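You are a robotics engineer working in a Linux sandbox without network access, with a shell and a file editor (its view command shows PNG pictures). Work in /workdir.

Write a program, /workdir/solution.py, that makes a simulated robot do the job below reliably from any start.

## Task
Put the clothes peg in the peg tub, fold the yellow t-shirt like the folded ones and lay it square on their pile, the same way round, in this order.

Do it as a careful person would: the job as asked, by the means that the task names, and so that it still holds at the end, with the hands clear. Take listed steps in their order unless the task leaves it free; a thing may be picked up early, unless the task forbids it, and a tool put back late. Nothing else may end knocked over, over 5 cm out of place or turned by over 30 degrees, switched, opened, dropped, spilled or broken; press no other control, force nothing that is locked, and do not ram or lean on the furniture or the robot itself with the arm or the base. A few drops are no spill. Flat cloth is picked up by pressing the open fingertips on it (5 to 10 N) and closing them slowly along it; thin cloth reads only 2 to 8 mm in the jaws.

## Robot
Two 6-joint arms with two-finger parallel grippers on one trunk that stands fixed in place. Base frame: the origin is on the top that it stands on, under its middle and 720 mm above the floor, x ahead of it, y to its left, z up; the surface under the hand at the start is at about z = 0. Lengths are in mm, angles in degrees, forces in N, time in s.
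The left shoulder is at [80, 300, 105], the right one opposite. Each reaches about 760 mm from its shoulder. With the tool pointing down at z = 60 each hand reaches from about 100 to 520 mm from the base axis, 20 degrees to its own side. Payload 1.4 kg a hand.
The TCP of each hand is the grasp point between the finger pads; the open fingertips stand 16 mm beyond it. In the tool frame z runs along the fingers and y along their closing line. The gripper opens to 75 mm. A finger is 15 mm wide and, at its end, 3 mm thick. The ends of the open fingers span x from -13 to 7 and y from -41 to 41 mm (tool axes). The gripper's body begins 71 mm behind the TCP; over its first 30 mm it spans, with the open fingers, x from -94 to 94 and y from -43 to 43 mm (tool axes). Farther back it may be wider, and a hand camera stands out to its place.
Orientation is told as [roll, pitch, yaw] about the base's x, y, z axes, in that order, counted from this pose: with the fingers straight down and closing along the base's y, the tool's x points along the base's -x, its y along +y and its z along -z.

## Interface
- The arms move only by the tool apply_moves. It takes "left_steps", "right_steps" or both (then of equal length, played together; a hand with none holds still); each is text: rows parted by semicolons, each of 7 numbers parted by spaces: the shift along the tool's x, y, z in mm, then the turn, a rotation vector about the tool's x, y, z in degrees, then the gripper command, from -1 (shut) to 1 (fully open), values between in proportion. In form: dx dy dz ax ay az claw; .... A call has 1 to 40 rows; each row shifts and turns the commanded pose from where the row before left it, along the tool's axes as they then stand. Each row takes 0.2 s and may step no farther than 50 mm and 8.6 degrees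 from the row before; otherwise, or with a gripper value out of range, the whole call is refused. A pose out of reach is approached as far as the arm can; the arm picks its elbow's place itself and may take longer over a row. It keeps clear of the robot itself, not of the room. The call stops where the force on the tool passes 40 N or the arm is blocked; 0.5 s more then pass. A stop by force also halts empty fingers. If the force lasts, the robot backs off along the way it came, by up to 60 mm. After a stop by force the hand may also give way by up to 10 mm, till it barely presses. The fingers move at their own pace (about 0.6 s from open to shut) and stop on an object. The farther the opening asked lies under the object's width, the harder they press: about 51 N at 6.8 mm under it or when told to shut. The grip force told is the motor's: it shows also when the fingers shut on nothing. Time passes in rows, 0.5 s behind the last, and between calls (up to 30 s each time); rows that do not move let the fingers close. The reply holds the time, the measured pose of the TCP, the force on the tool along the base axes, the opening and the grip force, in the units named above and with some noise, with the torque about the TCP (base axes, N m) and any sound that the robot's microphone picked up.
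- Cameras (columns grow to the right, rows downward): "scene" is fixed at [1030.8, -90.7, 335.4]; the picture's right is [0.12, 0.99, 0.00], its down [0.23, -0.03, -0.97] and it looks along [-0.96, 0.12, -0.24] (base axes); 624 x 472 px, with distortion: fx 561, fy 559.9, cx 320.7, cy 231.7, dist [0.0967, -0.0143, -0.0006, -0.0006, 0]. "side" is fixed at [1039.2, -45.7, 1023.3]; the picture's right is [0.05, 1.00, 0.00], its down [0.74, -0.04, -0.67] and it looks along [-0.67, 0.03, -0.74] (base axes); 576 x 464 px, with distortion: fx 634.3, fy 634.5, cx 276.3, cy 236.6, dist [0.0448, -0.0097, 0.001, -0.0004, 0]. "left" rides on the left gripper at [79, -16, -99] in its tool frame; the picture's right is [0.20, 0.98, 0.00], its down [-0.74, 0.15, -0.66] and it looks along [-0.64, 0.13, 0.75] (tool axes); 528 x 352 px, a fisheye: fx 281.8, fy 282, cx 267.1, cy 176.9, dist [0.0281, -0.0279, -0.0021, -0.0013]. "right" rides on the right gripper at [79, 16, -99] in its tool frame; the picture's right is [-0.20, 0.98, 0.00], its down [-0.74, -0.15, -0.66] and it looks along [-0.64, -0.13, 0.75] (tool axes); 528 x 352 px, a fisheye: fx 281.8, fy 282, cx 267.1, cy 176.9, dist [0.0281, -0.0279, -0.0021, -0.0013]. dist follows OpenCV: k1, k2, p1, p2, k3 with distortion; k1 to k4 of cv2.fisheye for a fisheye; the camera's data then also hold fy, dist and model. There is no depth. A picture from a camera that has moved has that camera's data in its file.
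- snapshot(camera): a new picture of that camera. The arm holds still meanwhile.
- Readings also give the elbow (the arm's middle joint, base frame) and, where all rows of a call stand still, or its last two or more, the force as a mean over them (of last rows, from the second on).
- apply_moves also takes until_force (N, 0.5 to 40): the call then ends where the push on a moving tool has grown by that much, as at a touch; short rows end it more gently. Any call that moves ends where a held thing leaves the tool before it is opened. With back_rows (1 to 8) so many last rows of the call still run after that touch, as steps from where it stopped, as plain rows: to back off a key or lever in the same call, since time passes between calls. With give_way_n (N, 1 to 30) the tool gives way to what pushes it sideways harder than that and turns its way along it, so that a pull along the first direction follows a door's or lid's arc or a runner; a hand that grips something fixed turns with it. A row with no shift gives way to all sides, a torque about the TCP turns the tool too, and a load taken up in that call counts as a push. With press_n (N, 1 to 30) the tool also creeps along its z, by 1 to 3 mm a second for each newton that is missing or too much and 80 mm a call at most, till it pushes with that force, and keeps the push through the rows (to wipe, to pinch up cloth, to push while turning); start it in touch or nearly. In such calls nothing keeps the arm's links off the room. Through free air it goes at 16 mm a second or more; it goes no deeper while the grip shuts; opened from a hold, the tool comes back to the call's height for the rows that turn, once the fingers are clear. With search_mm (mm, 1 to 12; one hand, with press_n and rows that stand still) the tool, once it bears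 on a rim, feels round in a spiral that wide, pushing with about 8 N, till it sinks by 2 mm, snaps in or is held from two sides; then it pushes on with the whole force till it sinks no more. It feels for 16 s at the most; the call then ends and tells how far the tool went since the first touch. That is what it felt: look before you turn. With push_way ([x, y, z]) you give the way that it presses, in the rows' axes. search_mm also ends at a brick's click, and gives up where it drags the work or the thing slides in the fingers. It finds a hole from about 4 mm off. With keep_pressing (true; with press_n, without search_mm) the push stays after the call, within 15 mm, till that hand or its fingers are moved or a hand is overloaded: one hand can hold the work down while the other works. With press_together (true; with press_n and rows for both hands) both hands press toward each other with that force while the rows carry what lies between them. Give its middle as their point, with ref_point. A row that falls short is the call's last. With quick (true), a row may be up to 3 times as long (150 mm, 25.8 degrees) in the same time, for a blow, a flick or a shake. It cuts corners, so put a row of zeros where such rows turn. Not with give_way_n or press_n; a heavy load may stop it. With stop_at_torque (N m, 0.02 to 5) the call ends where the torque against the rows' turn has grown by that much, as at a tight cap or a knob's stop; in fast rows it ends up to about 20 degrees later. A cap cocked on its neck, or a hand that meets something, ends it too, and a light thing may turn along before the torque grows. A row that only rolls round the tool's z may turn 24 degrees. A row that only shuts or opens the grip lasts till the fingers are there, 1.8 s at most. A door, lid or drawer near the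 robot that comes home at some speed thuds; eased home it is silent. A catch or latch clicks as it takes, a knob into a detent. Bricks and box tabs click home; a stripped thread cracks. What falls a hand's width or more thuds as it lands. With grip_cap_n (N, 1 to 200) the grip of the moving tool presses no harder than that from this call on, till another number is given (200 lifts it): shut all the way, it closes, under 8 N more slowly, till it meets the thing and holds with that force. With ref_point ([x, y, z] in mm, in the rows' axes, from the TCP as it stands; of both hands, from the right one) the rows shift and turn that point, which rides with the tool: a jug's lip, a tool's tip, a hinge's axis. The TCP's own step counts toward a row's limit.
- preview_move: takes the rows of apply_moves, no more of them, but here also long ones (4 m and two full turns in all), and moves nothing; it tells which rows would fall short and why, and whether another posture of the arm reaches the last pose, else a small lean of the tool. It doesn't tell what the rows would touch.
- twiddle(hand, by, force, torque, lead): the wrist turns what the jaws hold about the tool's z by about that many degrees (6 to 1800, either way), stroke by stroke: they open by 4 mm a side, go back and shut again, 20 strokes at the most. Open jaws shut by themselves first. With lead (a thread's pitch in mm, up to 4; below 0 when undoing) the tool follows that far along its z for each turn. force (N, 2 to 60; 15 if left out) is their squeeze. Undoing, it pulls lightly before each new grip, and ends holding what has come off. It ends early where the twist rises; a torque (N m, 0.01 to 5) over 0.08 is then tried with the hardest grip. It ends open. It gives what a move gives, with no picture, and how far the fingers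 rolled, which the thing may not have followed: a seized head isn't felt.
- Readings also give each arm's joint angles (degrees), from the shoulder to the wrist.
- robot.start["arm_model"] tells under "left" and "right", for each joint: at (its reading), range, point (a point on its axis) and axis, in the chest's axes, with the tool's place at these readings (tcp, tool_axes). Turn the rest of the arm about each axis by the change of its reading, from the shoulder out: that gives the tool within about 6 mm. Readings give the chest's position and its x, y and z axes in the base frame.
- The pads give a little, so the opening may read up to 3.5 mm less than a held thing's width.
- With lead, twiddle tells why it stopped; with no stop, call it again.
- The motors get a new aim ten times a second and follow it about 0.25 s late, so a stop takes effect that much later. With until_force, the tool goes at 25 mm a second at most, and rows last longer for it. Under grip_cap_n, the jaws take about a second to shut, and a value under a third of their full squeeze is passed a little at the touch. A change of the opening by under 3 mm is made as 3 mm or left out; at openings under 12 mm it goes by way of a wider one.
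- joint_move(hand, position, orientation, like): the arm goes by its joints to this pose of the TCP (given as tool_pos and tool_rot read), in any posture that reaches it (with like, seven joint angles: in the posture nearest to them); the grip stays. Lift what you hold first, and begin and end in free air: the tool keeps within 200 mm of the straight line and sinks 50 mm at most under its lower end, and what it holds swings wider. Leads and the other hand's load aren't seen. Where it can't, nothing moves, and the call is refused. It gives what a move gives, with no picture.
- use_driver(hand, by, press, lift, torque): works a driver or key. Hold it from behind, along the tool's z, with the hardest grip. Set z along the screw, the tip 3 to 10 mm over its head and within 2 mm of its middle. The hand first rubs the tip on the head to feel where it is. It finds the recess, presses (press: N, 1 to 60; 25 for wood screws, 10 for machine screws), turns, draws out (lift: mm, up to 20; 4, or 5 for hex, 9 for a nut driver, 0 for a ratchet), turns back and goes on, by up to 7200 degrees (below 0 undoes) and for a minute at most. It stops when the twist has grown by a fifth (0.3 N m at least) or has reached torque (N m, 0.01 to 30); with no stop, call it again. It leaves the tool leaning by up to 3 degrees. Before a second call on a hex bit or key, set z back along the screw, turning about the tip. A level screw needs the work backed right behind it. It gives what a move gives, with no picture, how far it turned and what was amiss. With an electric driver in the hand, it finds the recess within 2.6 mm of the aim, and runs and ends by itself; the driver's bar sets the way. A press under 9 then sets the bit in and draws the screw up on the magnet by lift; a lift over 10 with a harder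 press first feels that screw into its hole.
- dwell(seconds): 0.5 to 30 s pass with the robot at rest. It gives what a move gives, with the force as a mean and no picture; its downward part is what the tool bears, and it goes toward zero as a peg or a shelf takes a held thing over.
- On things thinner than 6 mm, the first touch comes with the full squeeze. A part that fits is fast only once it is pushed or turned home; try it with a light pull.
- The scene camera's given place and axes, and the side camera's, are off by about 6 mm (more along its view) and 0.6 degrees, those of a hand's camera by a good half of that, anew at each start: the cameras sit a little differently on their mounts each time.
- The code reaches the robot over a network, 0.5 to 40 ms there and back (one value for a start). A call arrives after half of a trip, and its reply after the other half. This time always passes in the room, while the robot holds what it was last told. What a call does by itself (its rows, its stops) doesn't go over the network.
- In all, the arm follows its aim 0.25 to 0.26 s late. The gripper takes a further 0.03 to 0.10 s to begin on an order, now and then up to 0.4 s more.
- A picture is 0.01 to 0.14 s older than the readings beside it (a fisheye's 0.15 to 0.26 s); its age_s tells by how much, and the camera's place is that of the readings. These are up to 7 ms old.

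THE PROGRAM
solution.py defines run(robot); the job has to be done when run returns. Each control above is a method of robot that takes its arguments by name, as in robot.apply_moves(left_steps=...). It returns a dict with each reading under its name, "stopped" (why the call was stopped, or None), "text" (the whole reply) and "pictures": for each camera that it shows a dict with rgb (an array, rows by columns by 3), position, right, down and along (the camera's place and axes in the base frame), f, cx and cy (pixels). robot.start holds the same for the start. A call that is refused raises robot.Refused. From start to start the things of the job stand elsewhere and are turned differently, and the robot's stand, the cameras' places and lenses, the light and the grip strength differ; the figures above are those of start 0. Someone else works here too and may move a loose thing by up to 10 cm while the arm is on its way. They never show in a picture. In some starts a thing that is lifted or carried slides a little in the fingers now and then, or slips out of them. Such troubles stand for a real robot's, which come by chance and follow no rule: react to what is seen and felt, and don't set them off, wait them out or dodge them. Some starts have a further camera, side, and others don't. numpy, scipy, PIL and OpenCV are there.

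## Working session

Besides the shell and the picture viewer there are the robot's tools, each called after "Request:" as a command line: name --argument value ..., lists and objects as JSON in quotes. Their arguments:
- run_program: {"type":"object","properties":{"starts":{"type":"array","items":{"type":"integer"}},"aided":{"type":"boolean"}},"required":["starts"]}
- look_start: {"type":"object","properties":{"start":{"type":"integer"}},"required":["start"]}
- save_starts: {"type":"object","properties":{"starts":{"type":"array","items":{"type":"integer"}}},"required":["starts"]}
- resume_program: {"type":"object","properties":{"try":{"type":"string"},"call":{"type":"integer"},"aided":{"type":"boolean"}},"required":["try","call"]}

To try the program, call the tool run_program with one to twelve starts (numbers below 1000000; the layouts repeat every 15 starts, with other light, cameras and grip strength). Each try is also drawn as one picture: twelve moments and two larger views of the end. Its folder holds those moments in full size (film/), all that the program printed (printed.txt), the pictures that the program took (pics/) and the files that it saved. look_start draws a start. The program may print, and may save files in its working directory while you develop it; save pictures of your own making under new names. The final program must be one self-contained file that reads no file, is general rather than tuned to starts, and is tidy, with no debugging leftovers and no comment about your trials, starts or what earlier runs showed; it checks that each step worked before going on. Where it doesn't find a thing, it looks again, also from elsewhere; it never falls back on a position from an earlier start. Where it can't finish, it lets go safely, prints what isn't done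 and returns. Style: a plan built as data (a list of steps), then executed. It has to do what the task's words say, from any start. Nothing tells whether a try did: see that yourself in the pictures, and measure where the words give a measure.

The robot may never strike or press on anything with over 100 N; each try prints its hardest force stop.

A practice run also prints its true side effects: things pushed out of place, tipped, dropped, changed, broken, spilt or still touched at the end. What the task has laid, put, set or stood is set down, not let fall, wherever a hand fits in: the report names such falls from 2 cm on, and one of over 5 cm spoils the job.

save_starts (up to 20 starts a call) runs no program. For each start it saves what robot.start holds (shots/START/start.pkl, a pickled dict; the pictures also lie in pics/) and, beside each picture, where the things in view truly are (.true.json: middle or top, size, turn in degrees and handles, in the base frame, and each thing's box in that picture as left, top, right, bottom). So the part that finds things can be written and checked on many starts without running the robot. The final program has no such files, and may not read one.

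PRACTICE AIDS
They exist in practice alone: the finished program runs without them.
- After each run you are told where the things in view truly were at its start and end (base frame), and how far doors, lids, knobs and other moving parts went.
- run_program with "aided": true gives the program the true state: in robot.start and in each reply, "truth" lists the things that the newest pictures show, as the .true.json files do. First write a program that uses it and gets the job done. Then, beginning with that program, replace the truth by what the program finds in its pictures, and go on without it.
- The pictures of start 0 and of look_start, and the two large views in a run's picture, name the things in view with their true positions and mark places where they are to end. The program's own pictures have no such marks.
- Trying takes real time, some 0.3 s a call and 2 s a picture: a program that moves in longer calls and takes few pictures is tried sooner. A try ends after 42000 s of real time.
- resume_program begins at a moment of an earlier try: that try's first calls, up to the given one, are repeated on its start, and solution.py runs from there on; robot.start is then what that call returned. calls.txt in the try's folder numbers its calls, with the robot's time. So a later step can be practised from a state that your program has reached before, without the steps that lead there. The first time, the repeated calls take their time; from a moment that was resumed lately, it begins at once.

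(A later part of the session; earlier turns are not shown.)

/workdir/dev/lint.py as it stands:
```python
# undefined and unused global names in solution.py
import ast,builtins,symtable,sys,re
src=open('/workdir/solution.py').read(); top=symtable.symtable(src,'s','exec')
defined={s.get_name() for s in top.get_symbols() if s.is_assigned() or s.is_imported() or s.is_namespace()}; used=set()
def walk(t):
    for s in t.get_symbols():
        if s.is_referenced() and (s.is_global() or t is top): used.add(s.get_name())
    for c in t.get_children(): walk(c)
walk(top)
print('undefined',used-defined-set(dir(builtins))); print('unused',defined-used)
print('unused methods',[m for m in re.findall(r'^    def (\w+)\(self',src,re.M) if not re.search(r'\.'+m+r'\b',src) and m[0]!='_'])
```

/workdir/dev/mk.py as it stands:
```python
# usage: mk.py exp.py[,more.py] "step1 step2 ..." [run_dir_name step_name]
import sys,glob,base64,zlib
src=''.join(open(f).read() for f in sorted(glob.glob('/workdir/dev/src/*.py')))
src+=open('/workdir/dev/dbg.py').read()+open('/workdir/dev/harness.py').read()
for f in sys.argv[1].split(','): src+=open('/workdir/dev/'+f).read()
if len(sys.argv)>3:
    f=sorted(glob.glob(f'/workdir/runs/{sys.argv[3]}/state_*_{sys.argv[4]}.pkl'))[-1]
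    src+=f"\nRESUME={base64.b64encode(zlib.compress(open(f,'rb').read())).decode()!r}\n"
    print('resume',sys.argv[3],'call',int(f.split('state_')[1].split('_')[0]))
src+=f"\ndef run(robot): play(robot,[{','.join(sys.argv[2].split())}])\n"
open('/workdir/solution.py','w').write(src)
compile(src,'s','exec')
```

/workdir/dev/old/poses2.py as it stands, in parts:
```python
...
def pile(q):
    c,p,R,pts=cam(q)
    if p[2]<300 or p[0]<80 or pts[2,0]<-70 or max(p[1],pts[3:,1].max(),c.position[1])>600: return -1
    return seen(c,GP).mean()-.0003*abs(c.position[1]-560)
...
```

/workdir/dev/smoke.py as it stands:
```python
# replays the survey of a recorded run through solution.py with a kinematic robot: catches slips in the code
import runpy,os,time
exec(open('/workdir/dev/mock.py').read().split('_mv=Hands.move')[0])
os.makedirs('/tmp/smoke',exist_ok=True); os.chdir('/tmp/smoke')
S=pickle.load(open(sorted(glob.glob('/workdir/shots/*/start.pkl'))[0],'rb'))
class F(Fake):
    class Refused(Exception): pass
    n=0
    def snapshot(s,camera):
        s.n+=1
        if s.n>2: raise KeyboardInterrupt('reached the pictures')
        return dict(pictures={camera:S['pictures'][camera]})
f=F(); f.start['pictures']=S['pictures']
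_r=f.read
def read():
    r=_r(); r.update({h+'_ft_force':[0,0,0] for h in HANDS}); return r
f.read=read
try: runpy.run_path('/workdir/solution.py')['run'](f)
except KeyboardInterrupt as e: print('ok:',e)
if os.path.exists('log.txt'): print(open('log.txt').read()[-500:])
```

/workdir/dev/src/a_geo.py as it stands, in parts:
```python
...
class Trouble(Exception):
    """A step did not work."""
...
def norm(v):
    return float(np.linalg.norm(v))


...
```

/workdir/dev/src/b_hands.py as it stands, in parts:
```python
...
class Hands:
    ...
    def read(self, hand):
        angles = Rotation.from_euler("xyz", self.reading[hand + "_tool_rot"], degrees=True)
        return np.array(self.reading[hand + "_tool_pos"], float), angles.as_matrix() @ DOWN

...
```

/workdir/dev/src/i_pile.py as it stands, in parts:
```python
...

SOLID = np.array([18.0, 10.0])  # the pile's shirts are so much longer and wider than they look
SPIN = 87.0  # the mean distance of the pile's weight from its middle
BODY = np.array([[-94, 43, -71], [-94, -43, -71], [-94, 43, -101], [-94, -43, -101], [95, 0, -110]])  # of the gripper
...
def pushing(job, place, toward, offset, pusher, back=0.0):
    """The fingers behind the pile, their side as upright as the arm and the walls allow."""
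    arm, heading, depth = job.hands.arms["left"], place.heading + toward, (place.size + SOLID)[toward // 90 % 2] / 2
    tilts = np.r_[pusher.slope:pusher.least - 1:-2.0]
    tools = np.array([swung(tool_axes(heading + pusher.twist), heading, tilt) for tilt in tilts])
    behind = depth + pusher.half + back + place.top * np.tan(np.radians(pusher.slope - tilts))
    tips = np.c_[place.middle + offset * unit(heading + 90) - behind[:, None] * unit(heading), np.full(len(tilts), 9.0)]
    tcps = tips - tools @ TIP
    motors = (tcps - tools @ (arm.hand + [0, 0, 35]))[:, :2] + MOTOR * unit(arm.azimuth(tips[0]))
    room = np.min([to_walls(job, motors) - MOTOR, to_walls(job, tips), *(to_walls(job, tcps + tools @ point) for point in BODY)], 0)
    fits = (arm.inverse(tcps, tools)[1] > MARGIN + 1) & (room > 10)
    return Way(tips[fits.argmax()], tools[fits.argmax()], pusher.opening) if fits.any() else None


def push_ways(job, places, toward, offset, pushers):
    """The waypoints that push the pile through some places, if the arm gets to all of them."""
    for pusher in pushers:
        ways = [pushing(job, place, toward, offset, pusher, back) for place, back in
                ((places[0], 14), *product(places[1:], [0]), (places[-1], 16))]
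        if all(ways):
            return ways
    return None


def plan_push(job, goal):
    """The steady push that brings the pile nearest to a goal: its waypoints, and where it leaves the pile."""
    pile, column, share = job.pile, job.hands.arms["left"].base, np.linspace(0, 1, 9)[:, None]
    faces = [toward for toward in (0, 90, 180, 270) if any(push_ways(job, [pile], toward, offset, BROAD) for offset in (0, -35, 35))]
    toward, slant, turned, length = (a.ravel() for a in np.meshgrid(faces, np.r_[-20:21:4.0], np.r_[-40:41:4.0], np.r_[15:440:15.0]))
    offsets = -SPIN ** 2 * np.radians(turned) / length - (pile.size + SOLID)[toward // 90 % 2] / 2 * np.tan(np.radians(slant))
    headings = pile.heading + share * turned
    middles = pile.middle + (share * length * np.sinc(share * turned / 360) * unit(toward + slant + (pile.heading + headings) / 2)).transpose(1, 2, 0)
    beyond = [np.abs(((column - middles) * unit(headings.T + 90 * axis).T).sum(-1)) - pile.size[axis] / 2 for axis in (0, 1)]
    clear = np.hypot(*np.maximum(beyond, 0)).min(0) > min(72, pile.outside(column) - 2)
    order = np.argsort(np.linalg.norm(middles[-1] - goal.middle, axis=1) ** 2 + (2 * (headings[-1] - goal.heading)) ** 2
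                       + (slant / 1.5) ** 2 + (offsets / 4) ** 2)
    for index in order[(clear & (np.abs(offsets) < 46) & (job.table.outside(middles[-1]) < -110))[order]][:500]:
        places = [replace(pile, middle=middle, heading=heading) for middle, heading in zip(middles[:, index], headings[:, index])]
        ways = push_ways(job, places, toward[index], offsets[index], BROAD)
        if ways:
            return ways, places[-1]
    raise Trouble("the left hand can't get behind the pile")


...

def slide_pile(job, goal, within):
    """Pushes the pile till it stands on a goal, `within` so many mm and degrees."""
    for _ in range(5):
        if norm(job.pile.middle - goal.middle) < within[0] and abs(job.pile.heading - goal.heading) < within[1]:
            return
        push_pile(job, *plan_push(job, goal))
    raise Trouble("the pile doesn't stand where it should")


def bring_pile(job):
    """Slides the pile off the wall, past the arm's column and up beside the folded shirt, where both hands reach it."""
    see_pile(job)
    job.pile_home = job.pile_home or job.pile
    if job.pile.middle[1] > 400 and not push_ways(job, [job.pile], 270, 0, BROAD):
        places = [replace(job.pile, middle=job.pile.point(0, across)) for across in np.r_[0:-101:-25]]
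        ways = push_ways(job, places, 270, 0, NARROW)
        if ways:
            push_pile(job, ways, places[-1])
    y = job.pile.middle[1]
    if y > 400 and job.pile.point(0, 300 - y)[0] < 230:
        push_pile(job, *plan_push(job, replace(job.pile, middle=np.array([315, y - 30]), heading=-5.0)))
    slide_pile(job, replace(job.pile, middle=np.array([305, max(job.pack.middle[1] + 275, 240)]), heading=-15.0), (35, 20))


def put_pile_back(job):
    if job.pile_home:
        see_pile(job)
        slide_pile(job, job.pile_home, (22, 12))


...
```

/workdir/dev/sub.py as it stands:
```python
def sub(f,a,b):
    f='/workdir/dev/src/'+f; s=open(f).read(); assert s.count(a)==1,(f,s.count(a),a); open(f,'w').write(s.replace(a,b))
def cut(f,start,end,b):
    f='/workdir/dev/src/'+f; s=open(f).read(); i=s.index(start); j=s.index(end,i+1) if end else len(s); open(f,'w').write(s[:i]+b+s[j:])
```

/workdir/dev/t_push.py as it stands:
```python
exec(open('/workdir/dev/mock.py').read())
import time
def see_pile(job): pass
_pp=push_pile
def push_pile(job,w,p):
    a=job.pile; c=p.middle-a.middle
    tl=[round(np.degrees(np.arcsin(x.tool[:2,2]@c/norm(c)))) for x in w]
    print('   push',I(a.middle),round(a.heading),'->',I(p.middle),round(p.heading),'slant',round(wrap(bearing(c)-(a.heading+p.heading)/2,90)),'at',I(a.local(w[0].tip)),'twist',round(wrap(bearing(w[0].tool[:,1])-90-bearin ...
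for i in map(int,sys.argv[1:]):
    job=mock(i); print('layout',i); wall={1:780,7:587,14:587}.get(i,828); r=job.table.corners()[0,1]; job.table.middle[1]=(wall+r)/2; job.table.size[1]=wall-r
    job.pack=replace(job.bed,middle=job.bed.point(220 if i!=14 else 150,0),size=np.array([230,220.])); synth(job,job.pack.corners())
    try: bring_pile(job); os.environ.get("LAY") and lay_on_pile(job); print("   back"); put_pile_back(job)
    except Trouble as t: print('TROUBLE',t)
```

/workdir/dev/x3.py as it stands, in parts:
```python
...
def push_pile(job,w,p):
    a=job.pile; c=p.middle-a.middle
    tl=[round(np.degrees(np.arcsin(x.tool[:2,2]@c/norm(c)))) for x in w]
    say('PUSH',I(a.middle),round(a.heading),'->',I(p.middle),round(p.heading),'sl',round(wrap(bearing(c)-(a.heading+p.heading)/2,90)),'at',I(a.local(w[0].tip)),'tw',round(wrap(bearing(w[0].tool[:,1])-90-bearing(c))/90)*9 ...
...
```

```bash
cd /workdir; cat dev/src/a_geo.py
```

```text
"""Put the clothes peg in its tub, then fold the yellow t-shirt and lay it on the pile."""
import re
from dataclasses import dataclass, replace
from itertools import permutations, product

import cv2
import numpy as np
from scipy import ndimage, optimize
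from scipy.spatial import cKDTree
from scipy.spatial.transform import Rotation

HANDS = ("left", "right")
DOWN = np.diag([-1.0, 1.0, -1.0])  # tool axes with the fingers down, closing along y
TIP = np.array([-3.0, 0.0, 16.0])  # middle of the fingertips in the tool frame
OPEN, SHUT = 75.0, 11.0
BEHIND = -70.0  # the elbows stay ahead of this
MARGIN = 3.0  # degrees that the joints keep from their limits


class Trouble(Exception):
    """A step did not work."""


# ---------------------------------------------------------------- geometry

def unit(degrees):
    return np.array([np.cos(np.radians(degrees)), np.sin(np.radians(degrees))])


def bearing(v):
    return float(np.degrees(np.arctan2(v[1], v[0])))


def wrap(degrees, period=360.0):
    return (degrees + period / 2) % period - period / 2


def norm(v):
    return float(np.linalg.norm(v))


def turn(axis, degrees):
    return Rotation.from_rotvec(np.radians(degrees) * np.asarray(axis, float)).as_matrix()


def turn_z(degrees):
    return turn([0, 0, 1], degrees)


def rotation_vector(matrix):
    return Rotation.from_matrix(matrix).as_rotvec()


def cross_matrix(v):
    return np.cross(np.eye(3), np.asarray(v)[..., None, :])


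def at_height(xy, z):
    return np.array([xy[0], xy[1], z], float)


def tool_axes(heading, tilt=0.0, lean=0.0, roll=0.0):
    """Jaws that close across `heading`, their fingers swung toward it by `tilt` and to its left by `lean`."""
    angles = np.stack(np.broadcast_arrays(heading, -np.asarray(tilt), lean), -1)
    return Rotation.from_euler("ZYX", angles, degrees=True).as_matrix() @ DOWN @ turn_z(roll)


def dip(tool, opening):
    """How far the lowest corner of the fingertips lies under their middle."""
    return 7 * abs(tool[2, 0]) + (opening / 2 + 2) * abs(tool[2, 1])


def swung(tool, toward, degrees):
    """The tool with its fingers swung toward a bearing."""
    return turn(at_height(unit(toward - 90), 0), degrees) @ tool


@dataclass
class Box:
    """A rectangle on a level; its first size runs along its heading."""
    middle: np.ndarray
    heading: float
    size: np.ndarray
    top: float = 0.0

    @property
    def axes(self):
        return np.array([unit(self.heading), unit(self.heading + 90)])

    def point(self, along, across):
        return self.middle + np.stack(np.broadcast_arrays(along, across), -1) @ self.axes

    def local(self, xy):
        return (np.asarray(xy)[..., :2] - self.middle) @ self.axes.T

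    def corners(self, grow=0.0):
        return self.point(*(np.array([[-1, -1], [1, -1], [1, 1], [-1, 1]]) * (self.size / 2 + grow)).T)

    def outside(self, xy):
        """How far points lie outside; below zero they are inside."""
        beyond = np.abs(self.local(xy)) - self.size / 2
        return np.linalg.norm(np.maximum(beyond, 0), axis=-1) + np.minimum(beyond.max(-1), 0)

    def facing(self, heading, period=90):
        """The same rectangle, with the heading nearest to the given one."""
        turned = heading + wrap(self.heading - heading, period)
        swapped = round((turned - self.heading) / 90) % 2
        return replace(self, heading=turned, size=self.size[::-1] if swapped else self.size)

    @classmethod
    def round(cls, points, top=0.0):
        """The smallest rectangle round some points, headed along its longer side."""
        middle, size, heading = cv2.minAreaRect(np.float32(points))
        box = cls(np.array(middle), heading, np.array(size), top)
        return box.facing(heading + 90 * (size[1] > size[0]))


class Picture:
    """A picture with its camera's place, axes and lens."""

    def __init__(self, data):
        self.rgb = np.asarray(data["rgb"])
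        self.position = np.array(data["position"], float)
        self.axes = np.array([data["right"], data["down"], data["along"]], float)
        self.focal = np.array([data["f"], data.get("fy", data["f"])])
        self.centre = np.array([data["cx"], data["cy"]])
        self.dist = np.r_[data.get("dist", []), np.zeros(5)][:4]

    def correct(self, error):
        self.position = self.position + error[:3]
        self.axes = self.axes @ Rotation.from_rotvec(error[3:]).as_matrix().T

    def stretch(self, angle):
        return 1 + np.polyval(np.r_[self.dist[::-1], 0], angle * angle)

    def project(self, points):
        d = (np.asarray(points, float) - self.position) @ self.axes.T
        radius = np.hypot(d[..., 0], d[..., 1]) + 1e-9
        angle = np.arctan2(radius, d[..., 2])
        pixels = d[..., :2] * (angle * self.stretch(angle) / radius)[..., None] * self.focal + self.centre
        pixels[angle > 1.08] = -100
        return pixels

    def rays(self, pixels):
        xy = (np.asarray(pixels, float) - self.centre) / self.focal
        radius = angle = np.linalg.norm(xy, axis=-1) + 1e-9
        for _ in range(8):
            angle = radius / self.stretch(angle)
        local = np.concatenate([xy * (np.sin(angle) / radius)[..., None], np.cos(angle)[..., None]], -1)
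        return local @ self.axes

    def on_level(self, pixels, z):
        rays = self.rays(pixels)
        return (self.position + rays * ((z - self.position[2]) / rays[..., 2:]))[..., :2]


# ---------------------------------------------------------------- the arms

class Arm:
    """Kinematics of one arm, and the error between its readings and its true pose."""

    # Spread of the errors: joint zeros, joint sag, base shift and lean, camera mount.
    SPREAD = np.r_[0.01, 0.012, 0.015, 0.04, 0.04, 0.04, 0.0015, 0.001, 0.005, 0.008,
                   4.0, 2.5, 4.0, 0.007, 0.015, 4.0, 4.0, 4.0, 0.004, 0.004, 0.004]
    STIFFNESS = 1000 * np.array([100, 100, 100, 28, 15, 15])  # N mm per radian
    USUAL = np.r_[0, 0.005, 0, 0.012, 0, 0, 0.002, 0.0004, 0.009, 0.02, 0, 0, 0, 0, -0.012, np.zeros(6)]

    def __init__(self, model, chest):
        used = [i for i, axis in enumerate(model["axis"]) if norm(axis) > 0.5]
        self.used = used
        self.at = np.array(model["at"])[used]
        self.range = np.array(model["range"])[used]
        self.points = np.array(model["point"])[used] + chest
        self.axes = np.array([np.array(model["axis"][i]) / norm(model["axis"][i]) for i in used])
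        self.tcp = np.array(model["tcp"]) + chest
        self.tool = Rotation.from_matrix(np.array(model["tool_axes"]).T).as_matrix()
        self.base = self.points[0, :2]
        self.sign = np.sign(self.axes[0, 2])
        shoulder, elbow, wrist, swivel, roll = self.points[1:]
        centre = roll + self.axes[5] * ((swivel - roll) @ self.axes[5])
        self.shoulder = np.array([norm(shoulder[:2] - self.base), shoulder[2]])
        self.links = norm(elbow - shoulder), norm(wrist - elbow), norm(centre - wrist)
        self.crook = np.degrees(np.arccos((wrist - elbow)[2] / self.links[1])) - self.at[1] - self.at[2]
        self.hand = self.tool.T @ (self.tcp - centre)
        self.roll_sign = np.sign(self.axes[5] @ self.tool[:, 2])
        self.errors = self.USUAL.copy()
        self.opening = OPEN  # the wider it is, the farther the gripper has to keep from the arm's own column
        # The maker's setting cancels the errors' shift, though not their turn, in the middle of the working space.
        self.cancelled = np.zeros((6, len(self.SPREAD)))
        middle = at_height(self.base + [300, 0], 60)
        usual = self.error_basis(self.inverse(middle, DOWN)[0], middle, False)
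        self.cancelled[[0, 2]] = usual[[0, 2]]
        self.cancelled[:, 10:13] = 0

    def azimuth(self, xy):
        return bearing(np.asarray(xy)[:2] - self.base)

    def radius(self, xy):
        return norm(np.asarray(xy)[:2] - self.base)

    def forward(self, joints):
        """TCP, tool axes, joint points and joint axes at these readings."""
        rotation, shift, points, axes = np.eye(3), np.zeros(3), [], []
        for point, axis, angle in zip(self.points, self.axes, np.asarray(joints) - self.at):
            points.append(rotation @ point + shift)
            axes.append(rotation @ axis)
            step = turn(axis, angle)
            shift = rotation @ (point - step @ point) + shift
            rotation = rotation @ step
        return rotation @ self.tcp + shift, rotation @ self.tool, np.array(points), np.array(axes)

    def inverse(self, tcp, tool):
        """Joint readings for poses, and by how many degrees they keep in range, and the arm off the wall and itself."""
        centre = tcp - tool @ self.hand - at_height(self.base, 0)
        azimuth = np.arctan2(centre[..., 1], centre[..., 0])
        cos, sin = np.cos(azimuth)[..., None], np.sin(azimuth)[..., None]
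        out, left, up = tool[..., 0, :] * cos + tool[..., 1, :] * sin, tool[..., 1, :] * cos - tool[..., 0, :] * sin, tool[..., 2, :]
        pitch = np.arctan2(out[..., 2], up[..., 2]) % (2 * np.pi)
        level = out * np.cos(pitch)[..., None] - up * np.sin(pitch)[..., None]
        roll = np.arctan2(-level[..., 1], level[..., 0])
        upper, fore, wrist = self.links
        reach = np.hypot(centre[..., 0], centre[..., 1]) - wrist * np.sin(pitch) - self.shoulder[0]
        rise = centre[..., 2] - wrist * np.cos(pitch) - self.shoulder[1]
        cosine = (reach ** 2 + rise ** 2 - upper ** 2 - fore ** 2) / (2 * upper * fore)
        bend = np.arccos(np.clip(cosine, -1, 1))
        lift = np.arctan2(reach, rise) - np.arctan2(fore * np.sin(bend), upper + fore * np.cos(bend))
        elbow = self.base[0] + (self.shoulder[0] + upper * np.sin(lift)) * np.cos(azimuth)
        joints = np.stack([self.sign * azimuth, lift, bend, pitch - lift - bend,
                           -self.sign * np.arcsin(np.clip(left[..., 2], -1, 1)), self.sign * roll], -1)
        joints = np.degrees(joints) + [0, 0, -self.crook, self.crook, 90, 0]
        margin = np.minimum(joints - self.range[:, 0], self.range[:, 1] - joints).min(-1)
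        body = np.linalg.norm((tcp - 62 * tool[..., 2])[..., :2] - self.base, axis=-1)
        return joints, np.min([margin, 200 * (0.995 - cosine), (elbow - BEHIND) / 4, 115 - np.degrees(abs(azimuth)),
                               (np.hypot(centre[..., 0], centre[..., 1]) - 45) / 4, (body - 116 - self.opening / 2) / 4], 0)

    def yielding(self, joints, point, force):
        """How far the soft joints let a point on the tool shift and turn under a force."""
        _, _, points, axes = self.forward(joints)
        shifts = np.cross(axes, point - points)
        angles = shifts @ force / self.STIFFNESS
        return np.r_[angles @ shifts, angles @ axes]

    def error_basis(self, joints, point, camera):
        """How each error shifts and turns a point that rides on the tool."""
        tcp, tool, points, axes = self.forward(joints)
        by_joint = np.vstack([np.cross(axes, point - points).T, axes.T])
        parts = [(points[1] + points[2]) / 2, (points[2] + points[3]) / 2, *points[3:], tcp - 90 * tool[:, 2]]
        weights = np.array([10, 7, 3.5, 3.5, 3.5, 6]) / 1000
        torques = [sum(w * np.cross(part - points[j], [0, 0, -1]) @ axes[j]
                       for w, part, link in zip(weights, parts, (1, 2, 2, 3, 4, 5)) if link >= j)
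                   for j in range(1, 5)]
        by_base = np.block([[np.eye(3), -cross_matrix(point - at_height(self.base, 0))], [np.zeros((3, 3)), np.eye(3)]])
        by_mount = np.kron(np.eye(2), tool) * camera
        by_sag = by_joint[:, 1:5] * (np.array(torques) - [5, 5, 0.5, 0])
        return np.hstack([by_joint, by_sag, by_base[:, :5], by_mount]) - self.cancelled

    def error(self, joints, point, camera=False):
        return self.error_basis(joints, point, camera) @ self.errors

    def true_pose(self, tcp, tool):
        error = self.error(self.inverse(tcp, tool)[0], tcp)
        return tcp + error[:3], Rotation.from_rotvec(error[3:]).as_matrix() @ tool

    def read_pose(self, tcp, tool):
        """What the readings show when the tool truly has this pose."""
        pose = tcp, tool
        for _ in range(2):
            error = self.error(self.inverse(*pose)[0], pose[0])
            pose = tcp - error[:3], Rotation.from_rotvec(-error[3:]).as_matrix() @ tool
        return pose

    def within_reach(self, tcp, tool):
        """The pose, rolled, leaned and if need be shifted outward or inward no more than the joints ask for."""
        roll = self.inverse(tcp, tool)[0][5]
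        tool = tool @ turn_z(self.roll_sign * (np.clip(roll, *(self.range[5] + [MARGIN + 1, -MARGIN - 1])) - roll))
        if self.inverse(tcp, tool)[1] > MARGIN:
            return tcp, tool
        outward = at_height(unit(self.azimuth(tcp)), 0)
        leans = np.r_[-60:61:2.0]
        tools = Rotation.from_rotvec(np.radians(leans)[:, None] * np.cross(outward, [0, 0, 1])).as_matrix() @ tool
        for shifts in np.zeros(1), np.r_[-150:250:5.0]:
            places = tcp + shifts[:, None, None] * outward
            margins = self.inverse(places, np.broadcast_to(tools, (len(shifts), *tools.shape)))[1]
            cost = np.abs(leans) + 5 * np.abs(shifts)[:, None] + 1000 * np.maximum(MARGIN - margins, 0)
            if margins.max() > MARGIN:
                break
        shift, lean = np.unravel_index(cost.argmin(), cost.shape)
        return places[shift, 0], tools[lean]

    def blend(self, start, end, share):
        """A pose part of the way along a straight line, turned as the wrist can follow."""
        def split(tcp, tool):
            local = turn_z(-self.azimuth(tcp)) @ tool
            axis = np.cross([0, 0, -1], local[:, 2])
            swing = axis * np.arctan2(norm(axis), -local[2, 2]) / (norm(axis) + 1e-12)
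            rest = Rotation.from_rotvec(-swing).as_matrix() @ local @ DOWN
            return np.r_[swing, bearing(rest[:, 0])]
        tcp = start[0] + (end[0] - start[0]) * share
        mix = split(*start) * (1 - share) + split(*end) * share
        tool = turn_z(self.azimuth(tcp)) @ Rotation.from_rotvec(mix[:3]).as_matrix() @ turn_z(mix[3]) @ DOWN
        return self.within_reach(tcp, tool)
```

```bash
cd /workdir; cat > /tmp/e1.py <<'EOF'
exec(open('/workdir/dev/sub.py').read())
f='i_pile.py'
sub(f,"SOLID = np.array([18.0, 10.0])  # the pile's shirts are so much longer and wider than they look\n","")
sub(f,"(place.size + SOLID)[toward // 90 % 2] / 2\n    tilts = np.r_[pusher.slope:pusher.least - 1:-2.0]","place.size[toward // 90 % 2] / 2 - 5\n    tilts = np.r_[pusher.slope + 4:pusher.least - 1:-2.0]")
sub(f,"place.top * np.tan(np.radians(pusher.slope - tilts))","place.top * np.tan(np.radians(np.maximum(pusher.slope - tilts, 0)))")
sub(f,"np.full(len(tilts), 9.0)]","np.zeros(len(tilts))]")
sub(f,"((places[0], 14), *product(places[1:], [0]), (places[-1], 16))","((places[0], 27), *product(places[1:], [0]), (places[-1], 24))")
sub(f,"np.r_[-20:21:4.0], np.r_[-40:41:4.0]","np.r_[-8:9:4.0], np.r_[-40:41:4.0]")
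sub(f,"(pile.size + SOLID)[toward // 90 % 2]","pile.size[toward // 90 % 2]")
EOF
python3 /tmp/e1.py; ANG=25 timeout 560 python3 dev/t_push.py 0 2 3 4 5 7 10 13 14 2>&1 | cut -c1-130 | grep -E 'layout|push|back|TROUB'
```

```text
layout 0
   push [222, 584] 11 -> [282, 276] -5 slant 8 at [-8, 166] twist -180 tilt -16 18 17
   back
   push [282, 276] -5 -> [222, 584] 11 slant 8 at [21, -135] twist 180 tilt 17 18 18
layout 2
   push [237, 533] -20 -> [321, 502] -4 slant -8 at [-146, -7] twist -180 tilt 18 18 17
   push [321, 502] -4 -> [306, 278] -12 slant 4 at [-2, 142] twist -180 tilt 6 18 18
   back
   push [306, 278] -12 -> [288, 532] 4 slant 8 at [23, -134] twist 180 tilt 17 18 18
   push [288, 532] 4 -> [228, 532] -20 slant 8 at [154, -37] twist -180 tilt 6 18 17
layout 3
   push [198, 532] -5 -> [315, 505] -5 slant -8 at [-146, 16] twist -180 tilt 14 18 18
   push [315, 505] -5 -> [303, 281] -17 slant 8 at [-7, 142] twist 180 tilt 6 18 17
   back
   push [303, 281] -17 -> [253, 540] 23 slant 8 at [34, -134] twist 180 tilt 16 18 18
   push [253, 540] 23 -> [196, 523] -5 slant 8 at [156, -46] twist -180 tilt 4 18 17
layout 4
   push [244, 624] -30 -> [194, 537] -30 slant 0 at [0, 143] twist 90 tilt -2 14 14
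   push_pile margin 3 jump 31
   push [194, 537] -30 -> [310, 509] -6 slant 4 at [-146, -34] twist 180 tilt 17 18 18
   push [310, 509] -6 -> [301, 269] -14 slant 8 at [-10, 142] twist 180 tilt 6 18 18
   back
   push [301, 269] -14 -> [289, 628] 2 slant 8 at [20, -164] twist 0 tilt 6 38 38
   push_pile margin 4 jump 32
   push [289, 628] 2 -> [229, 632] -26 slant 8 at [164, -46] twist -180 tilt -4 18 17
layout 5
   push [213, 570] 30 -> [308, 276] -10 slant 8 at [2, 152] twist -180 tilt -4 18 16
   back
   push [308, 276] -10 -> [213, 570] 30 slant 8 at [31, -134] twist 180 tilt 16 18 18
layout 7
   push [285, 341] -25 -> [268, 253] -13 slant 8 at [-32, 177] twist 180 tilt -23 18 18
   push [268, 253] -13 -> [267, 238] -13 slant 8 at [-14, 135] twist 180 tilt 18 18 18
   push [267, 238] -13 -> [272, 252] -13 slant -8 at [-14, -134] twist -180 tilt 18 18 18
   push [272, 252] -13 -> [271, 237] -13 slant 8 at [-14, 135] twist 180 tilt 18 18 18
   back
   push [271, 237] -13 -> [291, 340] -25 slant 8 at [-1, -134] twist 180 tilt 18 18 17
layout 10
   push [177, 630] -3 -> [172, 530] -3 slant 0 at [0, 159] twist 90 tilt -16 16 18
   push_pile margin 3 jump 31
   push_pile left way1 [175, 592, 190] shift 0 turn 28
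   push [172, 530] -3 -> [319, 502] -3 slant -8 at [-158, 16] twist -180 tilt 2 18 18
   push [319, 502] -3 -> [299, 278] -15 slant 4 at [0, 142] twist -180 tilt 6 18 18
   back
   push [299, 278] -15 -> [217, 636] 25 slant 8 at [28, -135] twist 180 tilt 16 18 18
   push [217, 636] 25 -> [176, 618] 5 slant 8 at [166, -43] twist -180 tilt -6 14 15
layout 13
   push [345, 590] 19 -> [383, 284] -21 slant 8 at [2, 177] twist -180 tilt -23 18 16
   push [383, 284] -21 -> [309, 295] -13 slant 8 at [166, 30] twist 180 tilt -6 10 10
   back
   push [309, 295] -13 -> [345, 590] 15 slant -8 at [-2, -134] twist 180 tilt 18 18 17
layout 14
   back
```

```bash
cd /workdir; cat > /tmp/e1.py <<'EOF'
exec(open('/workdir/dev/sub.py').read())
f='i_pile.py'
cut(f,"def slide_pile","def bring_pile",'''def slide_pile(job, goal, within):
    """Pushes the pile till it stands `within` so many mm of a goal, or no push brings it much nearer."""
    for _ in range(5):
        off = misfit(goal, job.pile.middle, job.pile.heading)
        if off < within:
            return
        ways, place = plan_push(job, goal)
        if misfit(goal, place.middle, place.heading) > off - 10:
            break
        push_pile(job, ways, place)
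    if misfit(goal, job.pile.middle, job.pile.heading) > 2 * within:
        raise Trouble("the pile doesn't stand where it should")


''')
sub(f,"def plan_push(job, goal):",'''def misfit(goal, middle, heading):
    """How far a place of the pile lies from a goal; a turn counts by what it does to the pile's rim."""
    return np.hypot(np.linalg.norm(middle - goal.middle, axis=-1), 1.6 * (heading - goal.heading))


def plan_push(job, goal):''')
sub(f,'''np.argsort(np.linalg.norm(middles[-1] - goal.middle, axis=1) ** 2 + (2 * (headings[-1] - goal.heading)) ** 2
                       + (slant / 1.5) ** 2 + (offsets / 4) ** 2)''',"np.argsort(misfit(goal, middles[-1], headings[-1]) ** 2 + (slant / 1.5) ** 2 + (offsets / 4) ** 2)")
sub(f,"heading=-15.0), (35, 20))","heading=-15.0), 40)")
sub(f,"job.pile_home, (22, 12))","job.pile_home, 22)")
EOF
python3 /tmp/e1.py; python3 dev/mk.py x3.py "look_round find_the_pile pushes"; python3 dev/smoke.py 2>&1 | tail -2; python3 dev/lint.py; timeout 300 python3 dev/t_push.py 7 13 2>&1 | cut -c1-130 | grep -E 'layout|push |back|TROUB'
```

```text
undefined set()
unused {'run', 'cKDTree', 'CL'}
unused methods ['on_level']
layout 7
   push [285, 341] -25 -> [268, 253] -13 slant 8 at [-32, 177] twist 180 tilt -23 18 18
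   back
   push [268, 253] -13 -> [285, 341] -25 slant 8 at [-3, -134] twist 180 tilt 18 18 17
layout 13
   push [345, 590] 19 -> [383, 284] -21 slant 8 at [2, 177] twist -180 tilt -23 18 16
   push [383, 284] -21 -> [309, 295] -13 slant 8 at [166, 30] twist 180 tilt -6 10 10
   back
   push [309, 295] -13 -> [345, 590] 15 slant -8 at [-2, -134] twist 180 tilt 18 18 17
```

```bash
cd /workdir; python3 dev/smoke.py 2>&1 | tail -5; cat dev/smoke.py
```

```text
    ~~~~~~~~~~~~~~~~~~^^^^^^^^^^^^^^^^^^^^^^^^^^^^^^^^^^^^^^^^^^^^^^^^^^^^^^^^^^^^^^^^^
cv2.error: OpenCV(4.12.0) /io/opencv/modules/imgproc/src/drawing.cpp:2404: error: (-215:Assertion failed) points.checkVector(2, CV_32S) >= 0 in function 'fillConvexPoly'



# replays the survey of a recorded run through solution.py with a kinematic robot: catches slips in the code
import runpy,os,time
exec(open('/workdir/dev/mock.py').read().split('_mv=Hands.move')[0])
os.makedirs('/tmp/smoke',exist_ok=True); os.chdir('/tmp/smoke')
S=pickle.load(open(sorted(glob.glob('/workdir/shots/*/start.pkl'))[0],'rb'))
class F(Fake):
    class Refused(Exception): pass
    n=0
    def snapshot(s,camera):
        s.n+=1
        if s.n>2: raise KeyboardInterrupt('reached the pictures')
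        return dict(pictures={camera:S['pictures'][camera]})
f=F(); f.start['pictures']=S['pictures']
_r=f.read
def read():
    r=_r(); r.update({h+'_ft_force':[0,0,0] for h in HANDS}); return r
f.read=read
try: runpy.run_path('/workdir/solution.py')['run'](f)
except KeyboardInterrupt as e: print('ok:',e)
if os.path.exists('log.txt'): print(open('log.txt').read()[-500:])
```

Request:
run_program --starts '[18,19,20,22,25,28]' --aided true

```text
start 18: the program ran to its end; ended at 118 s after 80 calls; force stops 0; side effects: none; picture: runs/060_start18/film.png
truly, at the start (base frame, mm): clothes peg middle [292.0, -249.0, 9.0], turned -141.0 degrees; tub top [304.0, -72.0, 4.0], turned 103.0 degrees; yellow t-shirt middle [313.0, 272.0, 26.0], its own corners (two of the hem, then the upper outer ends) [[365.0, 302.0, 6.0], [345.0, 252.0, 2.0], [300.0, 304.0, 1.0], [333.0, 128.0, 7.0]], the middle of its top edge [278.0, 229.0, 2.0], 20% lying open; price sign middle [363.0, -535.0, 48.0], turned 90.0 degrees; coin plate middle [415.0, -535.0, 38.0], turned 90.0 degrees; parts block middle [383.0, -535.0, 24.0], turned 90.0 degrees; chute plate middle [475.0, -535.0, 35.0], turned 90.0 degrees; centre rod middle [310.0, -535.0, 70.0], turned 90.0 degrees; peg tub middle [304.0, -72.0, 25.0], turned 103.0 degrees; folded yellow t-shirt middle [198.0, 532.0, 52.0], turned 85.0 degrees; folded yellow t-shirt middle [194.0, 530.0, 31.0], turned 86.0 degrees; dosing wheel middle [213.0, -535.0, 21.0], turned 90.0 degrees; folded yellow t-shirt middle [200.0, 538.0, 10.0], turned 83.0 degrees; coin box middle [392.0, -661.0, 51.0], turned 105.0 degrees; domed lid middle [248.0, -665.0, 24.0], turned 90.0 degrees
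truly, at the end (base frame, mm): clothes peg middle [292.0, -249.0, 9.0], turned -141.0 degrees; tub top [304.0, -72.0, 4.0], turned 103.0 degrees; yellow t-shirt middle [296.0, -119.0, 59.0], its own corners (two of the hem, then the upper outer ends) [[241.0, -63.0, 62.0], [248.0, -49.0, 12.0], [278.0, -190.0, 1.0], [303.0, -84.0, 5.0]], the middle of its top edge [282.0, -182.0, 12.0], 14% lying open; peg tub middle [304.0, -72.0, 25.0], turned 103.0 degrees
truly, parts that move: window handle turns from 0 (shut) to 90 (open) degrees: 0 at the start, 0 to 0 on the way, 0 at the end

start 19: the program ran to its end; ended at 122 s after 83 calls; force stops 0; side effects: none; picture: runs/060_start19/film.png
truly, at the start (base frame, mm): clothes peg middle [330.0, -42.0, 9.0], turned 71.0 degrees; tub top [459.0, -180.0, 4.0], turned 176.0 degrees; yellow t-shirt middle [303.0, 218.0, 26.0], its own corners (two of the hem, then the upper outer ends) [[353.0, 251.0, 6.0], [335.0, 200.0, 2.0], [287.0, 249.0, 1.0], [331.0, 75.0, 7.0]], the middle of its top edge [270.0, 173.0, 2.0], 20% lying open; peg tub middle [459.0, -180.0, 25.0], turned 176.0 degrees; price sign middle [363.0, -535.0, 48.0], turned 90.0 degrees; coin plate middle [415.0, -535.0, 38.0], turned 90.0 degrees; parts block middle [383.0, -535.0, 24.0], turned 90.0 degrees; chute plate middle [475.0, -535.0, 35.0], turned 90.0 degrees; centre rod middle [310.0, -535.0, 70.0], turned 90.0 degrees; dosing wheel middle [213.0, -535.0, 21.0], turned 90.0 degrees; folded yellow t-shirt middle [244.0, 624.0, 52.0], turned 60.0 degrees; folded yellow t-shirt middle [238.0, 619.0, 31.0], turned 61.0 degrees; coin box middle [392.0, -661.0, 51.0], turned 105.0 degrees; folded yellow t-shirt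 middle [246.0, 622.0, 10.0], turned 58.0 degrees; domed lid middle [248.0, -665.0, 24.0], turned 90.0 degrees
truly, at the end (base frame, mm): clothes peg middle [330.0, -42.0, 9.0], turned 71.0 degrees; tub top [459.0, -180.0, 4.0], turned 176.0 degrees; yellow t-shirt middle [293.0, -122.0, 40.0], its own corners (two of the hem, then the upper outer ends) [[332.0, -148.0, 27.0], [347.0, -111.0, 42.0], [360.0, -151.0, 1.0], [280.0, -197.0, 1.0]], the middle of its top edge [246.0, -125.0, 1.0], 13% lying open; peg tub middle [459.0, -180.0, 25.0], turned 176.0 degrees; centre rod middle [310.0, -535.0, 70.0], turned 90.0 degrees; price sign middle [363.0, -535.0, 48.0], turned 90.0 degrees
truly, parts that move: window handle turns from 0 (shut) to 90 (open) degrees: 0 at the start, 0 to 0 on the way, 0 at the end

start 20: the program ran to its end; ended at 94 s after 69 calls; force stops 0; side effects: none; picture: runs/060_start20/film.png
truly, at the start (base frame, mm): clothes peg middle [381.0, -64.0, 9.0], turned -85.0 degrees; tub top [251.0, -104.0, 4.0], turned -49.0 degrees; yellow t-shirt middle [300.0, 264.0, 26.0], its own corners (two of the hem, then the upper outer ends) [[357.0, 282.0, 6.0], [326.0, 238.0, 2.0], [294.0, 299.0, 1.0], [287.0, 119.0, 7.0]], the middle of its top edge [256.0, 230.0, 2.0], 20% lying open; price sign middle [363.0, -535.0, 48.0], turned 90.0 degrees; coin plate middle [415.0, -535.0, 38.0], turned 90.0 degrees; parts block middle [383.0, -535.0, 24.0], turned 90.0 degrees; centre rod middle [310.0, -535.0, 70.0], turned 90.0 degrees; peg tub middle [251.0, -104.0, 25.0], turned -49.0 degrees; chute plate middle [475.0, -535.0, 35.0], turned 90.0 degrees; dosing wheel middle [213.0, -535.0, 21.0], turned 90.0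 degrees; folded yellow t-shirt middle [211.0, 564.0, 31.0], turned 121.0 degrees; folded yellow t-shirt middle [213.0, 570.0, 52.0], turned 120.0 degrees; folded yellow t-shirt middle [213.0, 572.0, 10.0], turned 118.0 degrees; coin box middle [392.0, -661.0, 51.0], turned 105.0 degrees; domed lid middle [248.0, -665.0, 24.0], turned 90.0 degrees
truly, at the end (base frame, mm): clothes peg middle [381.0, -64.0, 9.0], turned -85.0 degrees; tub top [251.0, -104.0, 4.0], turned -49.0 degrees; yellow t-shirt middle [300.0, -108.0, 59.0], its own corners (two of the hem, then the upper outer ends) [[357.0, -123.0, 34.0], [348.0, -76.0, 18.0], [341.0, -127.0, 1.0], [274.0, -214.0, 44.0]], the middle of its top edge [268.0, -157.0, 29.0], 15% lying open; peg tub middle [251.0, -104.0, 25.0], turned -49.0 degrees; centre rod middle [310.0, -535.0, 70.0], turned 90.0 degrees; price sign middle [363.0, -535.0, 48.0], turned 90.0 degrees

start 22: the program ran to its end; ended at 80 s after 61 calls; force stops 1, the hardest at 40 N; side effects: none; picture: runs/060_start22/film.png
truly, at the start (base frame, mm): clothes peg middle [348.0, -465.0, 9.0], turned -73.0 degrees; tub top [266.0, -316.0, 4.0], turned 75.0 degrees; yellow t-shirt middle [206.0, -28.0, 26.0], its own corners (two of the hem, then the upper outer ends) [[264.0, -13.0, 6.0], [231.0, -56.0, 2.0], [201.0, 6.0, 1.0], [188.0, -173.0, 7.0]], the middle of its top edge [161.0, -61.0, 2.0], 20% lying open; folded yellow t-shirt middle [285.0, 341.0, 52.0], turned 65.0 degrees; folded yellow t-shirt middle [280.0, 337.0, 31.0], turned 66.0 degrees; folded yellow t-shirt middle [287.0, 339.0, 10.0], turned 64.0 degrees; centre rod middle [260.0, -785.0, 70.0], turned 90.0 degrees; dosing wheel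 middle [163.0, -785.0, 21.0], turned 90.0 degrees; parts block middle [333.0, -785.0, 24.0], turned 90.0 degrees; chute plate middle [425.0, -785.0, 35.0], turned 90.0 degrees; domed lid middle [198.0, -915.0, 24.0], turned 90.0 degrees; peg tub middle [266.0, -316.0, 25.0], turned 75.0 degrees; coin box middle [342.0, -911.0, 51.0], turned 105.0 degrees
truly, at the end (base frame, mm): clothes peg middle [348.0, -465.0, 9.0], turned -73.0 degrees; tub top [266.0, -316.0, 4.0], turned 75.0 degrees; yellow t-shirt middle [296.0, -136.0, 35.0], its own corners (two of the hem, then the upper outer ends) [[255.0, -93.0, 41.0], [300.0, -58.0, 15.0], [287.0, -140.0, 1.0], [389.0, -141.0, 1.0]], the middle of its top edge [269.0, -194.0, 8.0], 15% lying open; folded yellow t-shirt middle [268.0, 292.0, 52.0], turned 75.0 degrees; folded yellow t-shirt middle [265.0, 298.0, 31.0], turned 77.0 degrees; folded yellow t-shirt middle [276.0, 304.0, 10.0], turned 75.0 degrees; peg tub middle [266.0, -316.0, 25.0], turned 75.0 degrees
truly, parts that move: window handle turns from 0 (shut) to 90 (open) degrees: 0 at the start, 0 to 0 on the way, 0 at the end

start 25: the program ran to its end; ended at 120 s after 83 calls; force stops 0; side effects: none; picture: runs/060_start25/film.png
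truly, at the start (base frame, mm): clothes peg middle [374.0, -14.0, 9.0], turned 114.0 degrees; tub top [228.0, -201.0, 4.0], turned 34.0 degrees; yellow t-shirt middle [216.0, 217.0, 26.0], its own corners (two of the hem, then the upper outer ends) [[264.0, 251.0, 6.0], [249.0, 200.0, 2.0], [199.0, 247.0, 1.0], [250.0, 75.0, 7.0]], the middle of its top edge [185.0, 170.0, 2.0], 20% lying open; peg tub middle [228.0, -201.0, 25.0], turned 34.0 degrees; chute plate middle [375.0, -535.0, 35.0], turned 90.0 degrees; coin plate middle [315.0, -535.0, 38.0], turned 90.0 degrees; parts block middle [283.0, -535.0, 24.0], turned 90.0 degrees; price sign middle [263.0, -535.0, 48.0], turned 90.0 degrees; centre rod middle [210.0, -535.0, 70.0], turned 90.0 degrees; dosing wheel middle [113.0, -535.0, 21.0], turned 90.0 degrees; coin box middle [292.0, -661.0, 51.0], turned 105.0 degrees; folded yellow t-shirt middle [173.0, 626.0, 31.0], turned 88.0 degrees; folded yellow t-shirt middle [177.0, 630.0, 52.0], turned 87.0 degrees; folded yellow t-shirt middle [179.0, 634.0, 10.0], turned 86.0 degrees
truly, at the end (base frame, mm): clothes peg middle [374.0, -14.0, 9.0], turned 114.0 degrees; tub top [228.0, -201.0, 4.0], turned 34.0 degrees; yellow t-shirt middle [315.0, -94.0, 32.0], its own corners (two of the hem, then the upper outer ends) [[329.0, -54.0, 22.0], [350.0, -59.0, 4.0], [280.0, -160.0, 23.0], [345.0, -128.0, 1.0]], the middle of its top edge [246.0, -116.0, 47.0], 15% lying open; peg tub middle [228.0, -201.0, 25.0], turned 34.0 degrees; price sign middle [263.0, -535.0, 48.0], turned 90.0 degrees; chute plate middle [375.0, -535.0, 35.0], turned 90.0 degrees

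start 28: the program ran to its end; ended at 116 s after 83 calls; force stops 0; side effects: none; picture: runs/060_start28/film.png
truly, at the start (base frame, mm): clothes peg middle [417.0, -224.0, 9.0], turned -88.0 degrees; tub top [357.0, -58.0, 4.0], turned 11.0 degrees; yellow t-shirt middle [217.0, 256.0, 26.0], its own corners (two of the hem, then the upper outer ends) [[265.0, 293.0, 6.0], [251.0, 241.0, 2.0], [199.0, 286.0, 1.0], [257.0, 116.0, 7.0]], the middle of its top edge [189.0, 209.0, 2.0], 20% lying open; price sign middle [363.0, -535.0, 48.0], turned 90.0 degrees; coin plate middle [415.0, -535.0, 38.0], turned 90.0 degrees; parts block middle [383.0, -535.0, 24.0], turned 90.0 degrees; centre rod middle [310.0, -535.0, 70.0], turned 90.0 degrees; peg tub middle [357.0, -58.0, 25.0], turned 11.0 degrees; chute plate middle [475.0, -535.0, 35.0], turned 90.0 degrees; folded yellow t-shirt middle [341.0, 583.0, 31.0], turned 110.0 degrees; folded yellow t-shirt middle [345.0, 590.0, 52.0], turned 109.0 degrees; folded yellow t-shirt middle [343.0, 588.0, 10.0], turned 108.0 degrees; dosing wheel middle [213.0, -535.0, 21.0], turned 90.0 degrees; coin box middle [392.0, -661.0, 51.0], turned 105.0 degrees
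truly, at the end (base frame, mm): clothes peg middle [417.0, -224.0, 9.0], turned -88.0 degrees; tub top [357.0, -58.0, 4.0], turned 11.0 degrees; yellow t-shirt middle [284.0, -140.0, 48.0], its own corners (two of the hem, then the upper outer ends) [[221.0, -91.0, 2.0], [215.0, -102.0, 2.0], [304.0, -191.0, 1.0], [305.0, -75.0, 51.0]], the middle of its top edge [328.0, -135.0, 16.0], 14% lying open; peg tub middle [357.0, -58.0, 25.0], turned 11.0 degrees; centre rod middle [310.0, -535.0, 70.0], turned 90.0 degrees
truly, parts that move: window handle turns from 0 (shut) to 90 (open) degrees: 0 at the start, 0 to 0 on the way, 0 at the end
```

```bash
cd /workdir; for s in 18 19 20 22 25 28; do echo "-- $s"; grep -E '^(PUSH|SEEN|P:|== back|FAILED)' runs/060_start$s/log.txt | cut -c1-120; done; grep -B6 -A3 -i 'stopped' runs/060_start22/log.txt | cut -c1-250 | tail -14
```

```text
-- 18
SEEN [201,529] -6 true [200,538]-7 [194,530]-4 [198,532]-5
PUSH [201,529] -6 -> [317,499] -6 sl -8 at [-144,16] tw -180 tilt 16 18 18
SEEN [320,512] -6 true [304,522]-4 [312,512]-3 [316,514]-4
PUSH [320,512] -6 -> [310,242] -14 sl 8 at [-11,147] tw 180 tilt 4 18 18
SEEN [307,259] -11 true [293,269]-9 [299,261]-8 [303,259]-9
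== back
SEEN [308,261] -11 true [293,269]-9 [299,261]-8 [303,259]-9
PUSH [308,261] -11 -> [233,531] 25 sl 8 at [32,-138] tw 180 tilt 16 18 18
SEEN [265,537] 18 true [252,536]21 [259,533]21 [264,539]20
PUSH [265,537] 18 -> [206,526] -6 sl 4 at [153,-45] tw -180 tilt 4 18 17
SEEN [206,525] 6 true [191,521]10 [194,516]10 [201,526]8
-- 19
SEEN [246,625] -32 true [246,622]-32 [238,619]-29 [244,624]-30
PUSH [246,625] -32 -> [194,539] -32 sl 0 at [0,146] tw 90 tilt -4 14 14
SEEN [201,543] -30 true [202,550]-30 [195,547]-28 [196,545]-29
PUSH [201,543] -30 -> [317,514] -6 sl 4 at [-146,-34] tw 180 tilt 17 18 18
SEEN [314,508] -10 true [315,526]-9 [309,520]-7 [310,509]-8
PUSH [314,508] -10 -> [298,239] -14 sl 8 at [-13,146] tw 180 tilt 4 18 18
SEEN [286,256] -10 true [292,276]-10 [282,276]-9 [282,259]-8
== back
SEEN [286,261] -10 true [292,276]-10 [282,276]-9 [282,259]-8
PUSH [286,261] -10 -> [259,605] 2 sl 8 at [19,-136] tw 180 tilt 17 18 18
SEEN [311,599] -3 true [316,610]-3 [308,606]-2 [309,595]-2
PUSH [311,599] -3 -> [239,615] -31 sl 4 at [161,-41] tw -180 tilt -2 18 17
SEEN [236,615] -16 true [240,628]-16 [232,628]-15 [232,612]-15
-- 20
SEEN [210,569] 28 true [213,572]28 [211,564]31 [213,570]30
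PUSH [210,569] 28 -> [305,245] -12 sl 8 at [1,153] tw -180 tilt -4 18 16
SEEN [297,264] -7 true [298,268]-8 [293,263]-5 [298,265]-6
== back
SEEN [296,265] -7 true [298,268]-8 [293,263]-5 [298,265]-6
PUSH [296,265] -7 -> [216,564] 29 sl 4 at [22,-136] tw 180 tilt 17 18 17
SEEN [240,577] 23 true [242,578]24 [241,571]26 [243,577]25
PUSH [240,577] 23 -> [212,566] 27 sl -4 at [161,10] tw -180 tilt -2 6 4
SEEN [225,568] 26 true [225,569]27 [225,563]29 [227,569]28
-- 22
SEEN [287,342] -26 true [287,339]-26 [280,337]-24 [285,341]-25
PUSH [287,342] -26 -> [254,242] -18 sl 4 at [-18,185] tw 180 tilt -24 18 18
SEEN [256,269] -13 true [271,297]-13 [253,278]-9 [254,267]-10
== back
SEEN [258,275] -13 true [271,297]-13 [253,278]-9 [254,267]-10
PUSH [258,275] -13 -> [285,345] -21 sl -4 at [-22,-141] tw -180 tilt 18 18 18
P: Trouble: a move was cut short (stopped in row 8 (left hand): the force on the tool passed its limit at 40 N (the read
-- 25
SEEN [181,634] -4 true [179,634]-4 [173,626]-2 [177,630]-3
PUSH [181,634] -4 -> [173,534] -4 sl 0 at [0,159] tw 90 tilt -14 16 16
SEEN [180,549] -2 true [177,566]-1 [169,555]1 [175,547]0
PUSH [180,549] -2 -> [312,521] -6 sl -8 at [-156,20] tw -180 tilt 4 18 18
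SEEN [312,527] -9 true [309,550]-7 [305,540]-5 [307,526]-7
PUSH [312,527] -9 -> [298,242] -13 sl 8 at [-13,149] tw 180 tilt 2 18 18
SEEN [283,269] -11 true [289,284]-8 [279,279]-8 [280,268]-9
== back
SEEN [283,271] -10 true [289,284]-8 [279,279]-8 [280,268]-9
PUSH [283,271] -10 -> [196,631] 22 sl 8 at [26,-138] tw 180 tilt 16 18 18
SEEN [237,635] 16 true [234,642]17 [228,633]17 [233,631]17
PUSH [237,635] 16 -> [177,629] -4 sl 0 at [164,-44] tw -180 tilt -4 16 18
SEEN [178,626] 7 true [173,630]9 [168,622]9 [173,621]9
-- 28
SEEN [347,594] 17 true [343,588]18 [341,583]20 [345,590]19
PUSH [347,594] 17 -> [377,498] 17 sl 0 at [0,148] tw 90 tilt -8 14 14
SEEN [380,512] 20 true [373,523]21 [372,515]24 [378,511]22
PUSH [380,512] 20 -> [342,236] -20 sl -8 at [33,144] tw -180 tilt 4 18 18
SEEN [366,252] -18 true [381,307]-5 [362,260]-14 [364,249]-15
PUSH [366,252] -18 -> [306,260] -14 sl 8 at [160,25] tw 180 tilt -2 10 10
SEEN [312,263] -15 true [325,316]-3 [308,272]-12 [311,260]-14
== back
SEEN [317,282] -14 true [325,316]-3 [308,272]-12 [311,260]-14
PUSH [317,282] -14 -> [352,591] 18 sl -8 at [-1,-135] tw 180 tilt 18 18 16
SEEN [338,577] 7 true [323,574]13 [327,572]11 [334,574]9
PUSH [338,577] 7 -> [338,592] 11 sl -8 at [21,-135] tw -180 tilt 18 18 18
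SEEN [334,588] 4 true [319,586]9 [322,583]7 [330,584]5
[53 251s 69+1.1] view |l [264,196,311] h-169 t40 lv21 F[-1,-2,2] op0.0 T [[255,-93,41],[300,-58,15],[287,-140,1],[389,-141,1],[269,-194,8]]
SEEN [258,275] -13 true [271,297]-13 [253,278]-9 [254,267]-10
PUSH [258,275] -13 -> [285,345] -21 sl -4 at [-22,-141] tw -180 tilt 18 18 18
[55 253s 71+1.7] push_pile |l [199,140,113]e[-7,-3,-2] h-103 t17 lv2 F[-1,4,-3] op75.0 |r [272,-479,380] h-42 t58 lv3 F[2,2,-2] op75.0
[56 254s 72+0.9] push_pile |l [205,140,66]e[-1,-3,1] h-103 t18 lv0 F[-4,4,-2] op75.0
[57 255s 73+1.2] push_pile |l [207,143,0]e[0,1,0] h-103 t18 lv-0 F[-2,-2,5] op74.8
[58 258s 75+2.1] push_pile stopped in row 8 (left hand): the force on the tool passed its limit at 40 N (the readings are from after the stop); the commanded pose is now the measured one |l [230,179,3]e[14,-45,3] h-106 t10 lv5 F[0,1,0] op75.0
P: Trouble: a move was cut short (stopped in row 8 (left hand): the force on the tool passed its limit at 40 N (the readings are from
[59 259s 77+1.5] recover |l [230,181,147]e[0,2,-3] h-106 t10 lv6 F[-3,4,-5] op75.0
[60 260s 78+0.9] recover |r [275,-479,378]e[3,0,-2] h-42 t58 lv3 F[-3,-1,-6] op75.0
[61 261s 80+2.4] clear_hands |l [337,191,333] h94 t61 lv-39 F[3,4,5] op75.0 |r [344,-195,334] h-99 t62 lv33 F[0,0,1] op75.0
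```

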